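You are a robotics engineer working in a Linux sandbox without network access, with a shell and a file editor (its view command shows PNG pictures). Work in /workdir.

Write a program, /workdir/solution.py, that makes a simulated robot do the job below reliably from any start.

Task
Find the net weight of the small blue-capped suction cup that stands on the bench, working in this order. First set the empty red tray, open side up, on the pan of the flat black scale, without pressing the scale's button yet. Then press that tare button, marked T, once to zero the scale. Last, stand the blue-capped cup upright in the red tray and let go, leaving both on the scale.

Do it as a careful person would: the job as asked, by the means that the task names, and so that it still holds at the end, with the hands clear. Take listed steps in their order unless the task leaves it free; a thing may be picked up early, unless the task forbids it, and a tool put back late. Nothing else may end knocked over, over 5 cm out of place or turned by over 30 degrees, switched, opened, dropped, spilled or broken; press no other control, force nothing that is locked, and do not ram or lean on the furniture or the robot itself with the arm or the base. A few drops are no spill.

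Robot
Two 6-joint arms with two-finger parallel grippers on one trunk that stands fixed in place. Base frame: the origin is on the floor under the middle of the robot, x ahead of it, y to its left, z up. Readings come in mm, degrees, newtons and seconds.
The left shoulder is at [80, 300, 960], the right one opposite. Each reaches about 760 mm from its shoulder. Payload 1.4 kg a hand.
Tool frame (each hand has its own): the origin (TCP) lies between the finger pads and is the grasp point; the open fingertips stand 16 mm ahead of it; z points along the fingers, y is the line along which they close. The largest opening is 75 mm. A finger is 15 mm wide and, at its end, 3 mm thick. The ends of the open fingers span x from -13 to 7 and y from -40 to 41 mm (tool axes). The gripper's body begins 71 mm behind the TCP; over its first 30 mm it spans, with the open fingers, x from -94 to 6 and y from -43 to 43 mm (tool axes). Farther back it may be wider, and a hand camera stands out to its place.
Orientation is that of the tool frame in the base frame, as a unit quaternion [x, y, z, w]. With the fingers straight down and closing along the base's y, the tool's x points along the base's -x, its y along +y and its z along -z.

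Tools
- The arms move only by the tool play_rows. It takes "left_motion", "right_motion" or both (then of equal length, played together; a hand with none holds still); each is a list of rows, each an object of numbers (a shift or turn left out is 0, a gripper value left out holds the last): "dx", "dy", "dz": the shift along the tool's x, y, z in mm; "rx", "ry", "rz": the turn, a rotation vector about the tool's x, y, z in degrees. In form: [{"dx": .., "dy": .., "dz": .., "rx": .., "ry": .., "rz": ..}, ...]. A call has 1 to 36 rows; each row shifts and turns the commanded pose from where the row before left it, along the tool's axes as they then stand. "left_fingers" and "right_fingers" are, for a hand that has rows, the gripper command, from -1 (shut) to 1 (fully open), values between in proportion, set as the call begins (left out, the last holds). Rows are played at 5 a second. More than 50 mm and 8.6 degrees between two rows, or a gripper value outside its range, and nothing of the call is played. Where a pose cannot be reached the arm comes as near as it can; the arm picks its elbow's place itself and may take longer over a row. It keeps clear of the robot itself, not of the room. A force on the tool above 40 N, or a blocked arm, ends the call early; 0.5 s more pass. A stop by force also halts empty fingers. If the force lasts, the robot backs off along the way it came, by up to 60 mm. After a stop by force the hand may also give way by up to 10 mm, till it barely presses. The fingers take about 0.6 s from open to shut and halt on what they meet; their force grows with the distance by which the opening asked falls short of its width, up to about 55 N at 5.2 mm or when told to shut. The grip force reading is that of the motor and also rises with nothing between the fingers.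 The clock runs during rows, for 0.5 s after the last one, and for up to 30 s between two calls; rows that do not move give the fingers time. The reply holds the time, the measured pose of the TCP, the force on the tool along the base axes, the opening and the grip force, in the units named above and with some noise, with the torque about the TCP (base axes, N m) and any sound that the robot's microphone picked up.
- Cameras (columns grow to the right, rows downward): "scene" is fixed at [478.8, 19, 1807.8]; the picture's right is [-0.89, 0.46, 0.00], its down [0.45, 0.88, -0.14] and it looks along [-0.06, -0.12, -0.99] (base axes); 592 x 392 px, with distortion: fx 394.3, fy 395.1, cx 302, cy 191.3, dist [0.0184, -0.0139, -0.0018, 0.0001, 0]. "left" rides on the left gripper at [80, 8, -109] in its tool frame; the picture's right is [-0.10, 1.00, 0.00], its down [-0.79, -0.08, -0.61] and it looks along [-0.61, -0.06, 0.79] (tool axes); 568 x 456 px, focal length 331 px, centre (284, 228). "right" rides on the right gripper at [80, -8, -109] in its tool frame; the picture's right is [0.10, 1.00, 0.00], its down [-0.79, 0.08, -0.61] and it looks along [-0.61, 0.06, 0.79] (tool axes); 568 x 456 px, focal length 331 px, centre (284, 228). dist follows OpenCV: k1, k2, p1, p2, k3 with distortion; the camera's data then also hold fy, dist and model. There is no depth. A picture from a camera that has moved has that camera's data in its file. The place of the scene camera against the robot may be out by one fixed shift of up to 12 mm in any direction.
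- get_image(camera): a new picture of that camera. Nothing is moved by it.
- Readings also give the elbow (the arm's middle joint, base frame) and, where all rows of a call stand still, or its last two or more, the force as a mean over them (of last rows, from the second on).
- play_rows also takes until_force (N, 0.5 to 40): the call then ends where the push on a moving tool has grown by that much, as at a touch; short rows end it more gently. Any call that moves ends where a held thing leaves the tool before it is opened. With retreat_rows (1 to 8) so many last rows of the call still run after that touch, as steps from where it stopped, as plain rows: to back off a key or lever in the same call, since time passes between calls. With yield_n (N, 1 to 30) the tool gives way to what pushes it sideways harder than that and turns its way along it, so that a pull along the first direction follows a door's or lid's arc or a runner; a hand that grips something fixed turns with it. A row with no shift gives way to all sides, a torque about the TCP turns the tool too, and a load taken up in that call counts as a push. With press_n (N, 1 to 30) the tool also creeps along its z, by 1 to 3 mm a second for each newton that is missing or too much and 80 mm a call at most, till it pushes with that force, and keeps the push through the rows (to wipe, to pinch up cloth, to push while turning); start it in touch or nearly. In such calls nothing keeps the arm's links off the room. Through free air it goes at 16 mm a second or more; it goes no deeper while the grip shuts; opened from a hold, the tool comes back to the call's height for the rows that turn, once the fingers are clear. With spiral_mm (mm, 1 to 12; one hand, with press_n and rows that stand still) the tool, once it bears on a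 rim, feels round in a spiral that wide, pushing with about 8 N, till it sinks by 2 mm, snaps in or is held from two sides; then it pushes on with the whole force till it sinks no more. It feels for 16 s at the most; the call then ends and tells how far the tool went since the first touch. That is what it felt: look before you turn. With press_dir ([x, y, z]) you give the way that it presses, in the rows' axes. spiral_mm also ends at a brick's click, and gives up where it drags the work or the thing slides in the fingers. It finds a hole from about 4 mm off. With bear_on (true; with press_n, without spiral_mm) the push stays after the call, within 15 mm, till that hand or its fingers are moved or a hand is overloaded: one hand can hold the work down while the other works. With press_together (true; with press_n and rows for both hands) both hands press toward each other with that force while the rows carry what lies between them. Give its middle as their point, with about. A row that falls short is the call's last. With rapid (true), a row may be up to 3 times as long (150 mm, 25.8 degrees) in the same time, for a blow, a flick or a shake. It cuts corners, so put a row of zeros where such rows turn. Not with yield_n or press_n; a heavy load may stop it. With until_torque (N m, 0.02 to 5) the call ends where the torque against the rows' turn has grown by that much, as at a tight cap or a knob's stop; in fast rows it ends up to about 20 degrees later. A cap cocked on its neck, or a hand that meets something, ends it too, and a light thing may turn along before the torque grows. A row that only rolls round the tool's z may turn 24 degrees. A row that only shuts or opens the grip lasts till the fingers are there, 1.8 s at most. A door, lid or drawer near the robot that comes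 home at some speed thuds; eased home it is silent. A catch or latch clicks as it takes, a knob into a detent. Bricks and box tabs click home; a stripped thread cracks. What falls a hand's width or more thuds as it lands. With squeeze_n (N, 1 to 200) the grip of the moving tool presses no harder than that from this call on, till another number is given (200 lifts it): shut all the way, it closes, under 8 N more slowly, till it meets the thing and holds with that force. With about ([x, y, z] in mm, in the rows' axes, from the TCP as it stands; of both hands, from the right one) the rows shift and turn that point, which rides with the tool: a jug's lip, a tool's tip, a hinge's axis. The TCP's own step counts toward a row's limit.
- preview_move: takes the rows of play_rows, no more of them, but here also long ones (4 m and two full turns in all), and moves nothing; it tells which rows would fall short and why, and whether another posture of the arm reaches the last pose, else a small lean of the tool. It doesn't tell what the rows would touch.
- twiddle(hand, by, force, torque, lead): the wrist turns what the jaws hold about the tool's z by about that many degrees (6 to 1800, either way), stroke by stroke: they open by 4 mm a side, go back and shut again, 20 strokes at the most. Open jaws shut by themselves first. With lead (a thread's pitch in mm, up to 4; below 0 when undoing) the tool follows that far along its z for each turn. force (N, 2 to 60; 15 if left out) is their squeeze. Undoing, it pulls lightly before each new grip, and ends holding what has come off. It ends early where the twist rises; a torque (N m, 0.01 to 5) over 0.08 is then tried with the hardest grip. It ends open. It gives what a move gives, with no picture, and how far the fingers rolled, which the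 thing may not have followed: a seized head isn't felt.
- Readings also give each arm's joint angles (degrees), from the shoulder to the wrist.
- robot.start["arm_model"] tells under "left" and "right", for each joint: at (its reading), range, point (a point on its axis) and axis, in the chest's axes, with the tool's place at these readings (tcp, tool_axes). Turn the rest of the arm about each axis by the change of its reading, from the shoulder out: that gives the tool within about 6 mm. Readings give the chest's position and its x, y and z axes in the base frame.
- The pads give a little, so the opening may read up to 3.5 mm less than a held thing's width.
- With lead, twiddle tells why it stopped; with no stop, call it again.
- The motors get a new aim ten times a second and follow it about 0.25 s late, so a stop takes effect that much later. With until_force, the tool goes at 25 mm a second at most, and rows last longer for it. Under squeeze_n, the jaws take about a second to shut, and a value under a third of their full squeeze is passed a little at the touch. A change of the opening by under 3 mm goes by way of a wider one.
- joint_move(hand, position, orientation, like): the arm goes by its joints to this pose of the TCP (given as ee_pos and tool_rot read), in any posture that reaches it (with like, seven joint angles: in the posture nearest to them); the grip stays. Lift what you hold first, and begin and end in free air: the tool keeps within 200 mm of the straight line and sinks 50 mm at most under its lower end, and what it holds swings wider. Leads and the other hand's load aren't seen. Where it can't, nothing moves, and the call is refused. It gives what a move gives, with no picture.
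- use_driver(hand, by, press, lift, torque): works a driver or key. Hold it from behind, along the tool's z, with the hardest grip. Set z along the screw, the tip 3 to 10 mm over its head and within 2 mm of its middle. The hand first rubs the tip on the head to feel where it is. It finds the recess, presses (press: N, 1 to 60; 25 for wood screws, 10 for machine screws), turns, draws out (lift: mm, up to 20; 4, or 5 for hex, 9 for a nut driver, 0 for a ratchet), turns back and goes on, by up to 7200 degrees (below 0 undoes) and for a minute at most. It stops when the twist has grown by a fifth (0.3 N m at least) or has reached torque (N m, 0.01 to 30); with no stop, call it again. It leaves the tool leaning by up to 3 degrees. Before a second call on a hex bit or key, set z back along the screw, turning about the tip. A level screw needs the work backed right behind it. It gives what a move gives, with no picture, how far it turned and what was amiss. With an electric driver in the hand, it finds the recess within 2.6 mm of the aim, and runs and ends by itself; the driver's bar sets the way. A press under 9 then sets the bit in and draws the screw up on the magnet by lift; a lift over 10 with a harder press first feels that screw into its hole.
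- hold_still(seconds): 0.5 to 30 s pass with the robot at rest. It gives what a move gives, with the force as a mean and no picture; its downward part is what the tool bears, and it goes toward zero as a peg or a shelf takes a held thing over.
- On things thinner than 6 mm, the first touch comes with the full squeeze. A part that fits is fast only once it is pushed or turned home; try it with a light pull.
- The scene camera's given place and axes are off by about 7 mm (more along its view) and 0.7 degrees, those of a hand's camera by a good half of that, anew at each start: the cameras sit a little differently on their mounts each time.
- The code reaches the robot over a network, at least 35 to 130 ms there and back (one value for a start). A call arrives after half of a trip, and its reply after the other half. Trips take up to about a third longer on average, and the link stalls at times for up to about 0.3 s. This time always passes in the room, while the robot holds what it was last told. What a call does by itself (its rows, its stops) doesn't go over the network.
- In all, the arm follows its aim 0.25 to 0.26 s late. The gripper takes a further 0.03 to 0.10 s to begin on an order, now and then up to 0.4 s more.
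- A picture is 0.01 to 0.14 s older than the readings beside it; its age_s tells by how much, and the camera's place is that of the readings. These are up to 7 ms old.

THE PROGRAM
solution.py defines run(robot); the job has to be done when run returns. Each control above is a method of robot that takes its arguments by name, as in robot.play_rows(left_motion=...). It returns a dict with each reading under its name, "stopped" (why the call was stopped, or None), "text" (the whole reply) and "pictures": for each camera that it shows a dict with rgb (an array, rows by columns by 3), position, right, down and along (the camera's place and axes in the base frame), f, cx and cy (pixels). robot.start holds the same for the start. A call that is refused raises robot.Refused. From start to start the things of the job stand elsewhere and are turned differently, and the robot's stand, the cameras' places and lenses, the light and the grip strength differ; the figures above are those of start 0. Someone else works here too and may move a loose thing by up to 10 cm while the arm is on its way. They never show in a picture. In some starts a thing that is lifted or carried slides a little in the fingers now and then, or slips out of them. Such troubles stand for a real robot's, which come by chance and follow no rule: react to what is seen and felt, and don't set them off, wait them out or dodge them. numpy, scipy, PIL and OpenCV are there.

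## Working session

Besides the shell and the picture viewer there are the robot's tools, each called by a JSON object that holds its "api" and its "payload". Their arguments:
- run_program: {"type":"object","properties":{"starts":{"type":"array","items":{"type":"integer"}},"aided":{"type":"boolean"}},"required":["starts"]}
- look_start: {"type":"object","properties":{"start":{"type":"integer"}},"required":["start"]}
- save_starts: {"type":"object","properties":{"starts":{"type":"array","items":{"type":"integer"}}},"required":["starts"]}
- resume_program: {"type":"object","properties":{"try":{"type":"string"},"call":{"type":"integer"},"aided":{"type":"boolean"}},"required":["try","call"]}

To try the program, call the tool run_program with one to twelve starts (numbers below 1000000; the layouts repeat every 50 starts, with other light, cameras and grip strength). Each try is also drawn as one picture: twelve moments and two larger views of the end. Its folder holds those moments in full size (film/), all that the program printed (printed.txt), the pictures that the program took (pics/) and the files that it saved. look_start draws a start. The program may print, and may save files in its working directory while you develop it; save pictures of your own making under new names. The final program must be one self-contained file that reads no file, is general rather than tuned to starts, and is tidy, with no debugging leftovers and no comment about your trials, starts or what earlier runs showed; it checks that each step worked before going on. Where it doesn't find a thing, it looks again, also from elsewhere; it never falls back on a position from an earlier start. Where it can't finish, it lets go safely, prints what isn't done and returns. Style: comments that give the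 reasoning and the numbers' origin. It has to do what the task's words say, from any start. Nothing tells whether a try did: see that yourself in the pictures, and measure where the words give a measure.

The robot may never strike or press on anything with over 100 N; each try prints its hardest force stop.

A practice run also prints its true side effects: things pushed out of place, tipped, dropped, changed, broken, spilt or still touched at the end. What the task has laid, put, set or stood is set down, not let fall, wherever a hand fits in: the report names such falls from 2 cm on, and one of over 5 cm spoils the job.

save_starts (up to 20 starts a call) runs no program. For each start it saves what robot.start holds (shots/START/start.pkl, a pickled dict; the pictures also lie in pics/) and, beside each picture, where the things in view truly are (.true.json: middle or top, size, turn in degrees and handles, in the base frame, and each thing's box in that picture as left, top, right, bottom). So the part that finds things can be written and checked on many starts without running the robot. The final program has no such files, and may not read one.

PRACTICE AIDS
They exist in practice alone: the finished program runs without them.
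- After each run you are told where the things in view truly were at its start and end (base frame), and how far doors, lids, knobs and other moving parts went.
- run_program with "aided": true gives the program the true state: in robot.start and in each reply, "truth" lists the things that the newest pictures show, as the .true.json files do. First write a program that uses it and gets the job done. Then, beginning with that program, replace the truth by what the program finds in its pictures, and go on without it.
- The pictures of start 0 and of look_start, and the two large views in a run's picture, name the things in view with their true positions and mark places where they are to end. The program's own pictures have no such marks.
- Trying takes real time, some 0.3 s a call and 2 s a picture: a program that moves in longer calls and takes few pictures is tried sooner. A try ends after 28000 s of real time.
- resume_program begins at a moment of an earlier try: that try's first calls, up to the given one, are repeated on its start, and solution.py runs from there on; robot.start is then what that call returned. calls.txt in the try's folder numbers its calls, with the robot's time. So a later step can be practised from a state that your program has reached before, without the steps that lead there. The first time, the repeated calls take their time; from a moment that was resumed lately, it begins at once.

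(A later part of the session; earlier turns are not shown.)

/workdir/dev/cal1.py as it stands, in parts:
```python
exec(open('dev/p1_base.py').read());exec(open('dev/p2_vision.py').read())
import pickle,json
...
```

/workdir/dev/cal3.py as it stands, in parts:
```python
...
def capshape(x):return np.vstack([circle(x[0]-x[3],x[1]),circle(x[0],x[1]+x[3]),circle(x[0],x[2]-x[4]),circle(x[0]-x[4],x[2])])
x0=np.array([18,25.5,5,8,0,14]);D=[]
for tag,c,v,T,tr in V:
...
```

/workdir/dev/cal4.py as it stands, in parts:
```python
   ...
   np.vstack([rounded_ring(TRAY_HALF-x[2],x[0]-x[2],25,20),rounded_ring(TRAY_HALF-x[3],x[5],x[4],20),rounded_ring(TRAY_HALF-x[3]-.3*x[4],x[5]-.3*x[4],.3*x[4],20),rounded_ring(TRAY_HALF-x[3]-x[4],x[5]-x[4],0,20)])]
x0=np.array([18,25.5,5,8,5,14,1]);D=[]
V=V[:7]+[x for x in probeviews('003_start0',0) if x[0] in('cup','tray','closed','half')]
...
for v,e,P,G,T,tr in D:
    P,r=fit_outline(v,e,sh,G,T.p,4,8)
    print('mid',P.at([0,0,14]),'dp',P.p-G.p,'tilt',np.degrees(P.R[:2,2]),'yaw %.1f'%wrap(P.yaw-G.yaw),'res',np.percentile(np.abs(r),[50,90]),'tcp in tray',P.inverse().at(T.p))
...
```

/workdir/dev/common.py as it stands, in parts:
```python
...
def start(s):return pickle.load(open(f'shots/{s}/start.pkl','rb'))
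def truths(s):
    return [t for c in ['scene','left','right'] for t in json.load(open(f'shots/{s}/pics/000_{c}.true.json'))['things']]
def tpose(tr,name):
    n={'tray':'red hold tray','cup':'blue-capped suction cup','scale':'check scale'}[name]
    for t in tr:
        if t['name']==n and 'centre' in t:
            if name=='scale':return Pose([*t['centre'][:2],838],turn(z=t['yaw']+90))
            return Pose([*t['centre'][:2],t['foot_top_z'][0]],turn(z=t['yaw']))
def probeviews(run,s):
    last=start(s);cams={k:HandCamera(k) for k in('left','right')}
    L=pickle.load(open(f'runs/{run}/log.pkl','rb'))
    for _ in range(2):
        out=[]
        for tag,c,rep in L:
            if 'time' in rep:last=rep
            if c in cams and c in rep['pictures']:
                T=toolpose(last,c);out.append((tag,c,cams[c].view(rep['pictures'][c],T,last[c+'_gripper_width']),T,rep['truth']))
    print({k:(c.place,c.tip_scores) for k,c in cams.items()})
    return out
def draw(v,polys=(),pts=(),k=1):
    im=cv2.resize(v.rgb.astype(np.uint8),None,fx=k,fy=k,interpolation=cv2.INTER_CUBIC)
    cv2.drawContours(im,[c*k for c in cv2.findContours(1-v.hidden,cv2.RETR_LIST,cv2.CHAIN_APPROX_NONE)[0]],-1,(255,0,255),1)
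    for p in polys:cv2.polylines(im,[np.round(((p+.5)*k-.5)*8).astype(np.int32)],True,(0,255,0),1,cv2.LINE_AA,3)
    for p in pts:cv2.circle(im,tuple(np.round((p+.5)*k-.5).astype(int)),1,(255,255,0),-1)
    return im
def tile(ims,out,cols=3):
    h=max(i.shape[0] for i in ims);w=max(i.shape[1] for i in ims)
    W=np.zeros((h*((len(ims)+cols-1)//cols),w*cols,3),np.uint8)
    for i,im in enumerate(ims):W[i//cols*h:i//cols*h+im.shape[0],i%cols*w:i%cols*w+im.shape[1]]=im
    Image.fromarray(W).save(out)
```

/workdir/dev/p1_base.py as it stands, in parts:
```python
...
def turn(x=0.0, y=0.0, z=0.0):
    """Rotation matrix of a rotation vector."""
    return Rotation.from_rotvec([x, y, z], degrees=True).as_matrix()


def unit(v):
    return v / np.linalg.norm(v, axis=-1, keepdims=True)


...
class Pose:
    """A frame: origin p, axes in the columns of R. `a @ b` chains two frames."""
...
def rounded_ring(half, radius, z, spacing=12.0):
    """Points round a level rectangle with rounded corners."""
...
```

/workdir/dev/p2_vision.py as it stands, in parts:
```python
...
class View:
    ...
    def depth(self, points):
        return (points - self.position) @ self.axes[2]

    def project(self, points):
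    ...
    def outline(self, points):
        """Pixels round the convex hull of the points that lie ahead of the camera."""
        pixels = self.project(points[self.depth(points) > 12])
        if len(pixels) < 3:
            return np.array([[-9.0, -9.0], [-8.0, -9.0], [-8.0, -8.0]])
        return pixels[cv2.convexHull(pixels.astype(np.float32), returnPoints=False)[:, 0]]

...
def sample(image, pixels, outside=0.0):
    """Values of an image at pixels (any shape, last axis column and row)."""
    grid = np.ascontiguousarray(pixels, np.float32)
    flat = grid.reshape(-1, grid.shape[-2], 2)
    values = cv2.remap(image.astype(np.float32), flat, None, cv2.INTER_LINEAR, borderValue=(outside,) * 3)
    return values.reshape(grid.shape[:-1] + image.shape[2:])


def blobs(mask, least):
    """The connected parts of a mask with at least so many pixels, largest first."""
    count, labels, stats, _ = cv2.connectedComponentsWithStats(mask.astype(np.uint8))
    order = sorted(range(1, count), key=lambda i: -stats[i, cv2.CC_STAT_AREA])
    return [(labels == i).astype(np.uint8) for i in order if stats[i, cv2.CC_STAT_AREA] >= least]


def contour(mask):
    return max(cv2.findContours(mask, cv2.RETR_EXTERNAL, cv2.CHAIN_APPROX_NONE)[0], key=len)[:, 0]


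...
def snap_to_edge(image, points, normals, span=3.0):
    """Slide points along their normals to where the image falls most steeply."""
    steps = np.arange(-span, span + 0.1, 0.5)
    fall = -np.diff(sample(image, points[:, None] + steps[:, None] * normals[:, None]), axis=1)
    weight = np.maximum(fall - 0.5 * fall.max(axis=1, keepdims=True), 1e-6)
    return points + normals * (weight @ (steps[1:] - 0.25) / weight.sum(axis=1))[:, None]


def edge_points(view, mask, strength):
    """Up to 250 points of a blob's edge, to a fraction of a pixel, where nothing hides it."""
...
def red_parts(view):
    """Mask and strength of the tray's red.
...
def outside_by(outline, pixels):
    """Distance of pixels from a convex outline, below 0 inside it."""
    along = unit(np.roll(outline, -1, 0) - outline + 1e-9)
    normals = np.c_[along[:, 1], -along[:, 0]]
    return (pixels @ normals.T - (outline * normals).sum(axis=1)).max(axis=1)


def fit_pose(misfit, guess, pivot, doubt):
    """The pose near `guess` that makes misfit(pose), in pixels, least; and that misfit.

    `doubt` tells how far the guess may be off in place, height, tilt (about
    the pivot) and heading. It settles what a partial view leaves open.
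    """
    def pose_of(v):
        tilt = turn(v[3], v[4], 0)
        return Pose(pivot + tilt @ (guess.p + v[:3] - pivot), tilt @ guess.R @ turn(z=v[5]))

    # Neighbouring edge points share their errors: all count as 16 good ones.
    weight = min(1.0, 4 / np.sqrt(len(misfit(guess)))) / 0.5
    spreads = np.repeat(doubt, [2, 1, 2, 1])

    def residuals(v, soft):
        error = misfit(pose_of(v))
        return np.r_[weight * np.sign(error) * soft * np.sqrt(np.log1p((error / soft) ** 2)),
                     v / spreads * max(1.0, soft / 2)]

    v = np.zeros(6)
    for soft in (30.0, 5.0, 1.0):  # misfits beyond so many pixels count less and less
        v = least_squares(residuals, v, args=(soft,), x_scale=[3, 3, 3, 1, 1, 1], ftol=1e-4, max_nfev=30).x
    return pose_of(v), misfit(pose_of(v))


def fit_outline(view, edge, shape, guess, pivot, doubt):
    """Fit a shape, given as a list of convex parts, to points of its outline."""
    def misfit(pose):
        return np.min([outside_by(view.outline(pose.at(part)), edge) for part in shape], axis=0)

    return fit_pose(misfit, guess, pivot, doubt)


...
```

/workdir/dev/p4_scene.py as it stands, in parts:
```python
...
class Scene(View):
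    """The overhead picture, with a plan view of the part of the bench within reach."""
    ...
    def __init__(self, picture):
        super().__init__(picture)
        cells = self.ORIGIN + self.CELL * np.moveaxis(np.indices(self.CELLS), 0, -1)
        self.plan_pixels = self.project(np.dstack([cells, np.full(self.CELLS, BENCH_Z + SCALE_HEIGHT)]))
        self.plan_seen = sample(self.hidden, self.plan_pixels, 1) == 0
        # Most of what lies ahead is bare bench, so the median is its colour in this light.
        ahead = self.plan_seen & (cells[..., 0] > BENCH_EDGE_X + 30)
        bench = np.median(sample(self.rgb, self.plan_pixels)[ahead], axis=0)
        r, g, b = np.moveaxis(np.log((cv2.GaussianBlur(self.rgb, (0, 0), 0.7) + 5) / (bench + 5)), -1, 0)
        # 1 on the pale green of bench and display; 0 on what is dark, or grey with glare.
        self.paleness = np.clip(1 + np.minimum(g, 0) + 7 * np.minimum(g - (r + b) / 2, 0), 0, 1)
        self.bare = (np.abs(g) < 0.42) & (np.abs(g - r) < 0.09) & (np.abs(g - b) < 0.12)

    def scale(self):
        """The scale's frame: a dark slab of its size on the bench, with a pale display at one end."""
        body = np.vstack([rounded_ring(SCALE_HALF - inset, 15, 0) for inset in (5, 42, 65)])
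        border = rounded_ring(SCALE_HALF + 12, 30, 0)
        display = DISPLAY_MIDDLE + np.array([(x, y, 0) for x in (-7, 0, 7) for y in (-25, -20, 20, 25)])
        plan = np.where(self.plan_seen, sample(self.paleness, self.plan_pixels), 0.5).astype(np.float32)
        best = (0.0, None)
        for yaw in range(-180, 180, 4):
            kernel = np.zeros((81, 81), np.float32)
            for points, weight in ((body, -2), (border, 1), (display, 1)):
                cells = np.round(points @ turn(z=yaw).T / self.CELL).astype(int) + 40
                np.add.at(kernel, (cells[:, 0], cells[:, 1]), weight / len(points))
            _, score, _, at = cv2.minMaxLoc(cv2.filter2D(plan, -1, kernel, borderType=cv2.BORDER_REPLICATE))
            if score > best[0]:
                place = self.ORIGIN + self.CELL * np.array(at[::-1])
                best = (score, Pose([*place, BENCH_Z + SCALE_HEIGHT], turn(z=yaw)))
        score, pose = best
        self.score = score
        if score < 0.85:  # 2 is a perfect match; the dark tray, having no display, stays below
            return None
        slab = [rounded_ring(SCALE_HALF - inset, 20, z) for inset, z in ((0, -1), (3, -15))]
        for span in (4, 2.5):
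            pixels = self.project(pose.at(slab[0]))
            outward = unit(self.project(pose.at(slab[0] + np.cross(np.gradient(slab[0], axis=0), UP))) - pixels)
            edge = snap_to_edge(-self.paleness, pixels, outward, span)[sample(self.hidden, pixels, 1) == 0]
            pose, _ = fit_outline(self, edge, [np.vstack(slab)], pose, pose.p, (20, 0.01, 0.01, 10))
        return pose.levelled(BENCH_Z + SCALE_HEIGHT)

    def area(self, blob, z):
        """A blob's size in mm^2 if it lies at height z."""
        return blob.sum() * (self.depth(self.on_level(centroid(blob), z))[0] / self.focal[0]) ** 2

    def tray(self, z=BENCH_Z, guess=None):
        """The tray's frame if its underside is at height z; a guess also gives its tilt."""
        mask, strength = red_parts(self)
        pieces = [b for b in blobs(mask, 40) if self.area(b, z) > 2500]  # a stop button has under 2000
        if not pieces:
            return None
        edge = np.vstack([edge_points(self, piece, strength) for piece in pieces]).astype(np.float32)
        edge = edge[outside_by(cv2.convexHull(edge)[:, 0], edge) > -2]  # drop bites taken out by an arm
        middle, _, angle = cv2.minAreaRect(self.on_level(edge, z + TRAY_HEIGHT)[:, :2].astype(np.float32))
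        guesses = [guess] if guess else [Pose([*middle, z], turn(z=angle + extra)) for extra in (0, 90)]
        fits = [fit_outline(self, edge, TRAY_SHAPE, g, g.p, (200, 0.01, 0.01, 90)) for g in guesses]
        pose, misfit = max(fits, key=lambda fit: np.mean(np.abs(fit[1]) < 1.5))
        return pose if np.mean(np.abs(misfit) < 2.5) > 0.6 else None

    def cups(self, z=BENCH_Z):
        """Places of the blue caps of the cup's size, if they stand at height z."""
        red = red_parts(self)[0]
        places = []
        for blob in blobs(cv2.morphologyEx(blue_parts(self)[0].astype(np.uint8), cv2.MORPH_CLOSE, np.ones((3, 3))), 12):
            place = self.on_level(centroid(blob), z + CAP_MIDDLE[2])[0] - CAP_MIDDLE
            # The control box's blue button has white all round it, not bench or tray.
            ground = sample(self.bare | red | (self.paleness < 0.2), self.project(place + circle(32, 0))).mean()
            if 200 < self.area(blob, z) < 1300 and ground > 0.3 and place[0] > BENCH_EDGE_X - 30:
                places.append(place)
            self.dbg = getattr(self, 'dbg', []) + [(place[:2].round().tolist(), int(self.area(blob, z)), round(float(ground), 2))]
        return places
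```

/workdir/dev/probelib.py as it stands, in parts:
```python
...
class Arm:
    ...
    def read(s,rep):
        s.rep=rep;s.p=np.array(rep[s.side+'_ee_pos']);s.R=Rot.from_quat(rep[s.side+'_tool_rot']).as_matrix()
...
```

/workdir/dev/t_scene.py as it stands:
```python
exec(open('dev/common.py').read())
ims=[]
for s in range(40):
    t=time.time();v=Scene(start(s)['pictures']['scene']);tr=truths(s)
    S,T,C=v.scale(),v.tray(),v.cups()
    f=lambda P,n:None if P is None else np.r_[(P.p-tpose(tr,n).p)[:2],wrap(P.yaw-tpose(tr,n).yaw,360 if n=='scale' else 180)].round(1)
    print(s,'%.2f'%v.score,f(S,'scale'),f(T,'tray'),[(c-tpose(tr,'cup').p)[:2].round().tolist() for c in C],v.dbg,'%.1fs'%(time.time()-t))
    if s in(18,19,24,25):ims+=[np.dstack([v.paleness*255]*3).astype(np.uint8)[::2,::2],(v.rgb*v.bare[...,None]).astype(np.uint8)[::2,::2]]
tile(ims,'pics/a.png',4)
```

View /workdir/pics/a.png

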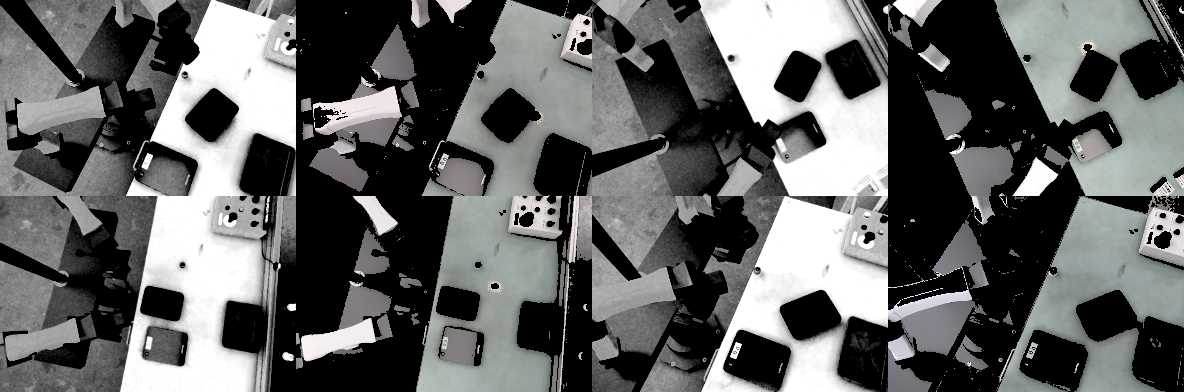

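```bash
cd /workdir; python3 - <<'E'
s=open('dev/p2_vision.py').read()
a=s.index("    # Neighbouring edge points");b=s.index("def fit_outline")
s=s[:a]+'''    spreads = np.repeat(doubt, [2, 1, 2, 1])
    v = np.zeros(6)
    # Gauss-Newton; misfits beyond `soft` pixels count less and less.
    for soft in (60, 40, 30, 20, 15, 10, 7, 5, 3, 2, 1.5, 1, 1, 1, 1, 1):
        error = misfit(pose_of(v))
        slope = np.array([misfit(pose_of(v + step)) - error for step in np.eye(6) * 0.01]).T / 0.01
        # Edge points are good to half a pixel but share their errors: all count as 16.
        weight = min(1, 16 / len(error)) / max(0.5, soft / 4) ** 2 / (1 + (error / soft) ** 2)
        step = -np.linalg.solve(slope.T * weight @ slope + np.diag(1 / spreads ** 2 + 1e-4),
                                slope.T @ (weight * error) + v / spreads ** 2)
        v += step / max(1, np.abs(step / [40, 40, 40, 15, 15, 15]).max())
    return pose_of(v), misfit(pose_of(v))


'''+s[b:]
open('dev/p2_vision.py','w').write(s)
s=open('dev/p4_scene.py').read()
s=s.replace("1 + np.minimum(g, 0) + 7 * np.minimum(g - (r + b) / 2, 0), 0, 1)","1.15 + np.minimum(g, 0) + 14 * np.minimum(g - (r + b) / 2, 0), 0, 1)\n        self.red, self.redness = red_parts(self)")
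s=s.replace("sample(self.paleness, self.plan_pixels), 0.5)","sample(np.maximum(self.paleness, self.red), self.plan_pixels), 0.5)")
s=s.replace("snap_to_edge(-self.paleness,","snap_to_edge(-self.rgb[..., 1],")
s=s.replace("        mask, strength = red_parts(self)\n","").replace("blobs(mask, 40)","blobs(self.red, 40)").replace("piece, strength)","piece, self.redness)")
s=s.replace("        red = red_parts(self)[0]\n","").replace("self.bare | red |","self.bare | self.red |")
s=s.replace("""            if 200 < self.area(blob, z) < 1300 and ground > 0.3 and place[0] > BENCH_EDGE_X - 30:""","""            plump = blob.sum() > 1.3 * cv2.minEnclosingCircle(contour(blob))[1] ** 2
            if 200 < self.area(blob, z) < 1100 and plump and ground > 0.3 and place[0] > BENCH_EDGE_X - 30:""")
open('dev/p4_scene.py','w').write(s)
E
sed -i 's/,v.dbg,/,[t["handles"][0][0] for t in tr if t["name"]=="spares drawer"][:1],/' dev/t_scene.py; python3 dev/t_scene.py
```

```text
0 1.78 [-3.1 -4.2 -0.1] None [[-5.0, -1.0]] [353.0] 0.5s
1 1.55 [ 7.3  5.2 -0.2] None [[7.0, 6.0]] [353.0] 0.5s
2 1.75 [-8.1  6.7  0.9] [-12.8   3.6   0.8] [[-12.0, 2.0]] [353.0] 0.5s
3 1.82 [-10.1   0.7   0. ] [-10.7  -2.8  -0.4] [[-9.0, -3.0]] [353.0] 0.5s
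4 1.83 [-0.8 15.1 -0.3] [-0.3 10.6 -0. ] [[1.0, 10.0]] [353.0] 0.5s
5 1.90 [ 2.6 -0.2 -0.3] None [[6.0, 2.0]] [353.0] 0.5s
6 1.72 [-6.6 -2.9  0.5] None [[-9.0, 5.0]] [303.0] 0.5s
7 1.91 [ 9.7  5.6 -0.1] [9.8 3.4 0.6] [[10.0, 5.0]] [353.0] 0.5s
8 1.58 [-1.  -2.9  0.1] [-0.3 -3.5 -0.3] [[-3.0, -3.0]] [353.0] 0.5s
9 1.84 [-9.1  5.3  0.2] [-10.6   1.8  -0.4] [[-4.0, 3.0]] [353.0] 0.5s
10 1.79 [-8.5 -3.8 -0.1] [-8.  -6.9  0.5] [[-7.0, -8.0]] [353.0] 0.4s
11 1.93 [-1.1 -4.6  0.5] [-4.7 -5.7 -0.3] [[-6.0, -5.0]] [353.0] 0.5s
12 1.88 [ 19.1 -13.8   0.2] None [[19.0, -9.0]] [353.0] 0.5s
13 1.82 [-5.1  0.9  0.7] [-4.   1.7 -1. ] [[-10.0, 4.0]] [353.0] 0.5s
14 1.67 [ 1.9  2.4 -0.2] [1.  0.2 0.2] [[-3.0, -5.0]] [353.0] 0.5s
15 1.89 [15.7  3.3 -0.7] None [[19.0, 1.0]] [303.0] 0.5s
16 1.81 [-2.7 -7.2  0.1] [-4.6 -8.5 -0.4] [[-5.0, -6.0]] [353.0] 0.4s
17 1.85 [-6.5  6.4 -0.1] [-5.6  3.8  0.5] [[-6.0, 5.0]] [353.0] 0.4s
18 1.42 [ 21.1 -17.9   0.5] None [[19.0, -14.0]] [353.0] 0.4s
19 1.54 [ 3.4  9.2 -0. ] None [[4.0, 15.0]] [353.0] 0.4s
20 1.89 [-5.1 -9.4 -0.2] [-3.9 -8.2 -1. ] [[-4.0, -10.0]] [353.0] 0.4s
21 1.87 [ 6.9 11.4  0.3] [ 8.5  9.8 -0.3] [[10.0, 8.0]] [353.0] 0.4s
22 1.80 [15.7 -1.9  0. ] [18.4 -2.3 -0.2] [[16.0, -3.0]] [353.0] 0.4s
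23 1.92 [13.1  0.6  0.3] [11.1 -1.5 -0.2] [[13.0, -4.0]] [353.0] 0.4s
24 1.77 [24.5  6.3 -0.7] [26.   4.9  0.1] [[27.0, 6.0], [319.0, 398.0]] [353.0] 0.4s
25 1.88 [ 8.3 -1.9  0.1] [ 6.5 -3.9  0.2] [[8.0, -5.0], [476.0, 405.0]] [353.0] 0.4s
26 1.81 [-10.9  20.4  -0.5] [-8.3 16.9 -0.2] [[-8.0, 15.0]] [] 0.4s
27 1.87 [-19.1  -2.9  -0.1] [-17.7  -7.1  -1. ] [[-15.0, -10.0]] [353.0] 0.4s
28 1.71 [18.2 16.   0.6] [15.7 13.2  0.5] [[17.0, 12.0], [477.0, 344.0]] [] 0.4s
29 1.89 [-4.2 22.9  0.8] [-6.1 24.4  0.8] [[-9.0, 21.0]] [353.0] 0.4s
30 1.77 [ 8.2  6.9 -0.4] [ 8.1  9.2 -1.1] [[9.0, 8.0]] [353.0] 0.4s
31 1.86 [-4.7 11.4 -0.1] [-7.6 11.6  0.3] [[-8.0, 11.0]] [] 0.4s
32 1.67 [ 2.1 -5.7  0.8] [ 0.4 -8.5  0.4] [[2.0, -12.0]] [] 0.4s
33 1.78 [-1.2  6.4 -0.4] [ 2.8  5.7 -0.2] [[-1.0, 9.0]] [353.0] 0.4s
34 1.95 [12.2  3.6  0.1] [11.6  0.8  0.2] [[12.0, -4.0]] [353.0] 0.4s
35 1.61 [ 7.4 -6.   0.4] None [[3.0, -3.0]] [303.0] 0.4s
36 1.83 [5.6 8.3 0.6] [1.5 9.  0.6] [[3.0, 5.0]] [353.0] 0.4s
37 1.76 [3.6 3.  0.2] [ 2.1 -0.3 -0.3] [[5.0, -1.0]] [353.0] 0.4s
38 1.91 [ 19.8 -12.4   0.3] [ 18.  -15.2   0.2] [[16.0, -16.0]] [353.0] 0.4s
39 1.84 [10.7  0.6 -0.1] [12.3 -3.4 -1. ] [[13.0, -1.0]] [353.0] 0.4s
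```

```bash
cd /workdir; cat > dev/t2.py <<'E'
exec(open('dev/common.py').read())
ims=[]
for s in (0,1,5,12,34,15,18,19):
    v=Scene(start(s)['pictures']['scene']);tr=truths(s);G=tpose(tr,'tray')
    e=edge_points(v,blobs(v.red,40)[0],v.redness)
    P,r=fit_outline(v,e,TRAY_SHAPE,G,G.p,(200,.01,.01,90));print(np.percentile(r,[10,50,90]))
    P2,r=fit_outline(v,e,TRAY_SHAPE,G,G.p,(200,100,.01,90));print(P2.p-G.p,np.percentile(r,[10,50,90]))
    ims.append(cv2.getRectSubPix(draw(v,[v.outline(P.at(TRAY_SHAPE[0]))],e,3),(400,400),tuple(e.mean(0)*3)))
tile(ims,'pics/a.png',4)
E
python3 dev/t2.py
```

```text
[0.51 2.17 3.39]
[-8.82  0.96 47.4 ] [-0.25  0.15  0.31]
[0.29 2.31 3.86]
[ 3.93 -1.43 35.57] [-0.26  0.13  0.31]
[0.26 2.02 3.27]
[ 5.89 -1.08 37.11] [-0.3   0.17  0.33]
[0.38 2.67 4.15]
[ 17.53 -13.51  46.74] [-0.27  0.16  0.31]
[0.53 1.12 1.3 ]
[ 6.28 -4.87 22.68] [-0.3   0.19  0.39]
[0.48 1.33 1.85]
[17.56  9.15 25.34] [-0.26  0.14  0.26]
[0.2  2.57 3.88]
[ 13.91 -28.92  46.06] [-0.36  0.09  0.43]
[0.51 2.11 3.21]
[-9.13  7.99 47.18] [-0.25  0.12  0.31]
```

View /workdir/pics/a.png

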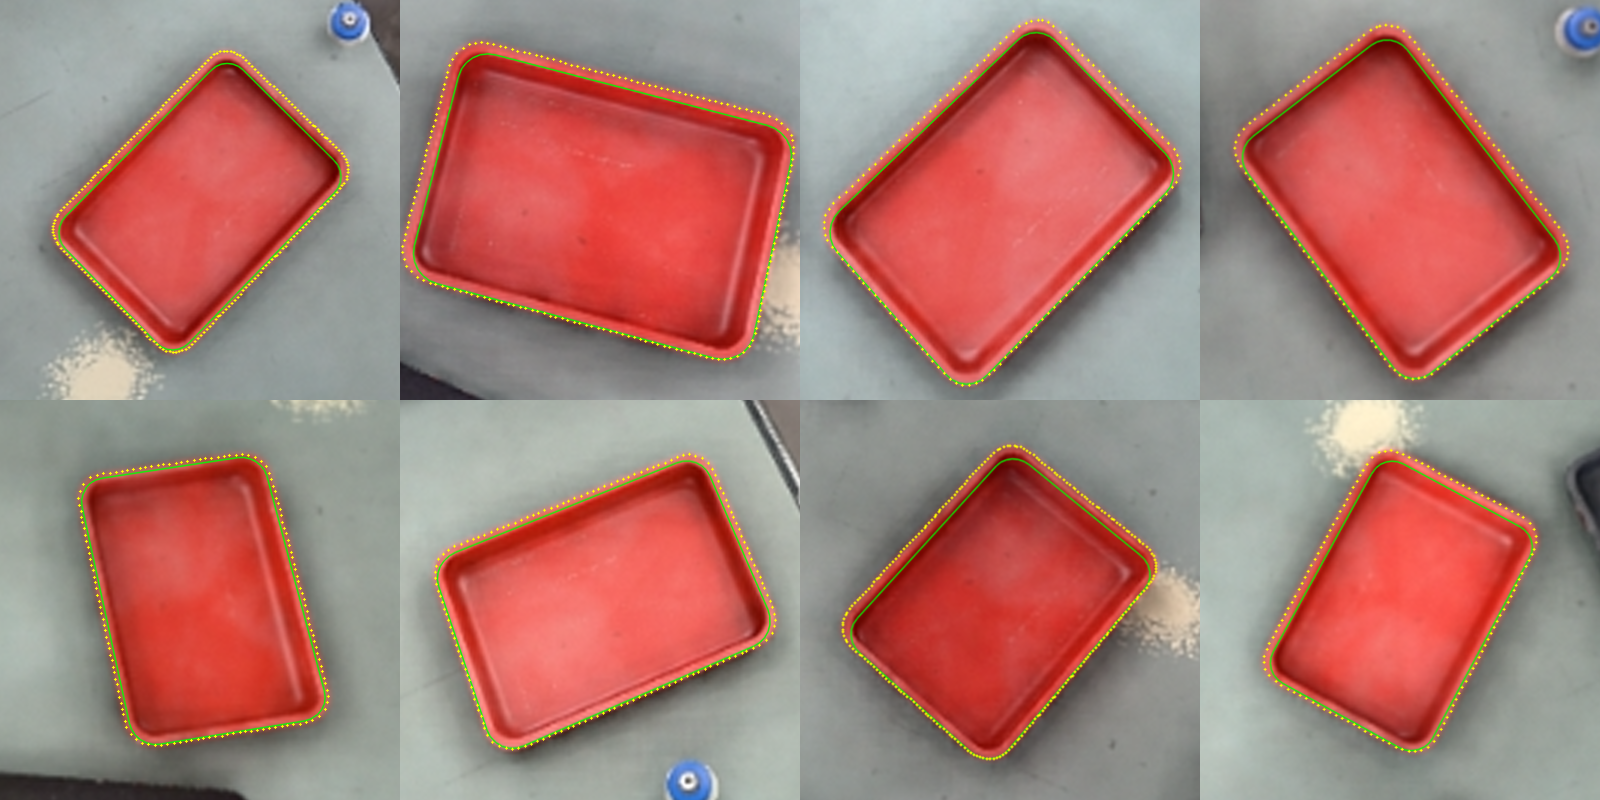

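```bash
cd /workdir; cat > dev/t2.py <<'E'
exec(open('dev/common.py').read())
A=[]
for s in range(40):
    if s==6:continue
    v=Scene(start(s)['pictures']['scene']);tr=truths(s);G=tpose(tr,'tray')
    e=edge_points(v,blobs(v.red,40)[0],v.redness)
    f=lambda x,z0,z1:outside_by(v.outline((G@Pose([x[0],x[1],0],turn(z=x[2]))).at(np.vstack([rounded_ring(x[3:5],x[5],z,300) for z in(z0,z1)]))),e)
    x=least_squares(f,[0,0,0,70,100,18],args=(23,28)).x
    G=v.scale();ring=rounded_ring(SCALE_HALF,20,-1);px=v.project(G.at(ring));o=unit(v.project(G.at(ring+np.cross(np.gradient(ring,axis=0),UP)))-px)
    e=snap_to_edge(-v.rgb[...,1],px,o,3)[sample(v.hidden,px,1)==0]
    y=least_squares(f,[0,0,0,110,85,20],args=(-1,-4),loss='cauchy',f_scale=.5).x
    A.append(np.r_[x[3:],y[3:],v.depth(G.p)/v.focal[0]])
A=np.array(A);print(A.mean(0),A.std(0));print(A[np.argsort(A[:,-1])][::4])
E
python3 dev/t2.py
```

```text
[ 72.92 102.87  19.55 109.5   84.99  20.84   2.25] [0.71 0.96 0.58 1.   0.83 1.13 0.38]
[[ 72.27 102.25  18.77 108.67  84.39  21.19   1.68]
 [ 73.21 103.84  19.88 109.82  84.84  20.33   1.84]
 [ 73.75 103.83  20.09 110.52  85.64  21.64   1.96]
 [ 73.14 103.47  20.09 109.51  85.65  19.94   2.04]
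 [ 74.52 104.6   20.16 111.73  86.66  21.21   2.07]
 [ 74.17 104.7   20.22 111.4   86.31  20.93   2.11]
 [ 72.37 102.49  19.61 108.84  83.95  19.47   2.31]
 [ 72.14 101.89  19.13 108.12  84.25  19.99   2.52]
 [ 71.72 101.3   18.06 109.07  83.95  22.25   2.65]
 [ 73.   102.82  19.74 109.5   86.39  24.54   2.79]]
```

```bash
cd /workdir; sed -i 's/TRAY_HALF = .*/TRAY_HALF = np.array([73.0, 103.0])  # over the lip, which stands out 3 mm/' dev/p1_base.py; sed -i 's/x0=np.array(\[18,25.5,5,8,5,14,1\])/x0=np.array([19.5,23.5,4,7,5,14,0])/' dev/cal4.py; python3 dev/cal4.py; sed -i 's/x0=np.array(\[18,25.5,5,8,0,14\])/x0=np.array([19.5,23.5,4,7,0,14])/' dev/cal3.py; python3 dev/cal3.py | tail -21
```

```text
{'left': (array([  71.68,   -7.79, -104.94]), array([1.07, 1.47])), 'right': (array([  76.79,   -5.25, -108.54]), array([0.92, 1.44]))}
{'left': (array([  83.62,  -11.29, -115.59]), array([0.91, 1.24])), 'right': (array([  77.  ,   -7.52, -103.71]), array([1.4 , 1.71]))}
{'left': (array([  83.62,  -11.29, -115.59]), array([0.91, 1.24])), 'right': (array([  77.  ,   -7.52, -103.71]), array([1.4 , 1.71]))}
{'left': (array([  71.68,   -7.79, -104.94]), array([1.07, 1.47])), 'right': (array([  76.79,   -5.25, -108.54]), array([0.92, 1.44]))}Traceback (most recent call last):
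  File "/workdir/dev/cal4.py", line 11, in <module>
    e=edge_points(v,B[0],st);P,r=fit_outline(v,e,trayshape(x0),G,T.p,3,6);D.append((v,e,P,G,T,tr))
                                 ~~~~~~~~~~~^^^^^^^^^^^^^^^^^^^^^^^^^^^^^
TypeError: fit_outline() takes 6 positional arguments but 7 were given
Traceback (most recent call last):
  File "/workdir/dev/cal3.py", line 12, in <module>
    e=edge_points(v,B[0],st);P,r=fit_outline(v,e,trayshape(x0),G,T.p,3,6);D.append((v,e,P,G,T,tr))
                                 ~~~~~~~~~~~^^^^^^^^^^^^^^^^^^^^^^^^^^^^^
TypeError: fit_outline() takes 6 positional arguments but 7 were given
```

```bash
cd /workdir; sed -i 's/T.p,3,6)/T.p,(200,6,3,90))/; s/T.p,4,8)/T.p,(200,8,4,90))/' dev/cal3.py dev/cal4.py; python3 dev/cal4.py | tail -15;  python3 dev/cal3.py | tail -20
```

```text
[19.44 23.82  2.17  7.21  7.69 17.01 -0.3 ] [0.16 0.88 5.59]
mid [620.18   5.81 833.66] dp [ 2.09  1.72 -0.34] tilt [0.34 0.39] yaw -0.8 res [0.18 0.69] tcp in tray [ 87.03 100.33 117.31]
mid [621.19   6.59 833.01] dp [ 3.17  2.54 -0.99] tilt [0.05 0.21] yaw -0.8 res [0.18 0.6 ] tcp in tray [ 87.67 100.4  118.81]
mid [621.65   7.44 833.5 ] dp [ 3.67  3.45 -0.5 ] tilt [-0.11 -0.05] yaw -0.6 res [0.24 0.74] tcp in tray [40.56 97.85 68.11]
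mid [617.99   4.51 837.02] dp [-0.21  0.49  3.02] tilt [0.83 0.08] yaw -0.5 res [0.27 0.75] tcp in tray [ 1.05 96.49 52.86]
mid [620.82   6.   835.24] dp [2.78 2.03 1.24] tilt [ 0.15 -0.12] yaw -0.5 res [0.29 0.93] tcp in tray [ 2.79 96.32 23.62]
mid [603.01   9.08 844.93] dp [-14.79  -7.73  10.97] tilt [3.29 3.31] yaw -1.1 res [ 1.23 10.73] tcp in tray [-15.52  94.99  16.18]
mid [612.67   2.35 854.58] dp [ 1.13 -2.71  6.74] tilt [2.19 8.42] yaw -1.2 res [0.21 1.21] tcp in tray [-0.5  95.53 20.24]
mid [557.5    4.8  823.33] dp [ -7.13  -0.99 -10.65] tilt [ 2.57 -0.87] yaw -0.7 res [0.08 0.33] tcp in tray [  10.7  -183.55  144.97]
mid [560.34   2.96 823.73] dp [ -4.28  -2.83 -10.26] tilt [ 2.52 -0.88] yaw -0.9 res [0.13 0.46] tcp in tray [   9.52 -180.7    93.93]
mid [560.26   6.12 820.79] dp [ -4.39   0.21 -13.19] tilt [ 2.64 -0.37] yaw -0.5 res [0.19 0.72] tcp in tray [  22.95 -231.6    62.1 ]
mid [561.42   3.93 827.66] dp [-3.21 -1.79 -6.32] tilt [ 2.56 -1.14] yaw -0.3 res [0.05 0.15] tcp in tray [  0.77 -53.71 150.09]
mid [562.59   2.89 833.41] dp [-2.03 -2.91 -0.58] tilt [ 2.54 -0.85] yaw -0.1 res [0.11 0.4 ] tcp in tray [64.02 -1.89 87.92]
mid [556.64   6.78 825.69] dp [-7.96  1.04 -8.3 ] tilt [ 2.45 -1.08] yaw -0.7 res [0.1  0.25] tcp in tray [  65.85 -194.15  180.64]
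mid [556.93   7.83 826.67] dp [-7.91  2.2  -7.3 ] tilt [ 3.44 -1.5 ] yaw -0.5 res [0.15 1.08] tcp in tray [  63.44 -199.24  180.97]
{'left': (array([  71.68,   -7.79, -104.94]), array([1.07, 1.47])), 'right': (array([  76.79,   -5.25, -108.54]), array([0.92, 1.44]))}
[19.43 23.21  2.61  8.01 -0.   15.82] 0.12858546300424223
dp [ -7.33  -1.14 -10.02] tilt [ 2.77 -0.78] yaw -0.6 res [0.1  0.31] tcp err [0.97 1.23 2.84]
dp [-4.34 -2.93 -9.78] tilt [ 2.7  -0.79] yaw -0.8 res [0.14 0.59] tcp err [0.79 1.75 2.83]
dp [-3.93 -2.1  -5.62] tilt [ 2.57 -1.14] yaw -0.3 res [0.05 0.15] tcp err [-2.72  4.8   3.91]
dp [-2.48 -3.37 -0.14] tilt [ 2.55 -0.85] yaw -0.1 res [0.11 0.41] tcp err [-1.2   4.71  2.  ]
dp [-8.26  0.79 -7.52] tilt [ 2.66 -1.  ] yaw -0.6 res [0.08 0.25] tcp err [1.25 0.48 2.27]
dp [-7.72  2.35 -7.12] tilt [ 3.51 -1.43] yaw -0.5 res [0.17 1.2 ] tcp err [-2.33  0.59  0.24]
dp [2.23 1.61 0.01] tilt [0.58 0.47] yaw -0.8 res [0.18 0.65] tcp err [-1.77 -3.29 -1.54]
dp [ 3.23  2.42 -0.59] tilt [0.3 0.3] yaw -0.8 res [0.17 0.57] tcp err [-2.22 -3.76 -0.33]
dp [3.51 3.17 0.05] tilt [0.22 0.09] yaw -0.7 res [0.24 0.7 ] tcp err [-2.57 -3.39 -0.26]
dp [-0.2   0.2   3.54] tilt [1.19 0.19] yaw -0.6 res [0.25 0.77] tcp err [ 0.07 -0.08 -3.25]
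dp [2.84 1.8  1.67] tilt [ 0.45 -0.01] yaw -0.5 res [0.32 1.01] tcp err [-2.23 -1.57 -1.44]
dp [-9.89 -3.35  7.11] tilt [3.15 0.12] yaw 2.9 res [0.53 6.98] tcp err [-1.81  2.72 -6.58]
dp [-0.73  0.15 -2.23] tilt [ 0.39 -0.07] yaw -0.9 res [0.05 0.16] tcp err [-1.31 -4.53  0.16]
[13.99 10.43 27.61  1.75  0.82]
[[ 0.64 -1.41  0.29]
 [-0.44  4.66  0.88]
 [ 1.54 -1.25 -0.93]
 [-0.55 -1.15 -0.32]]
```

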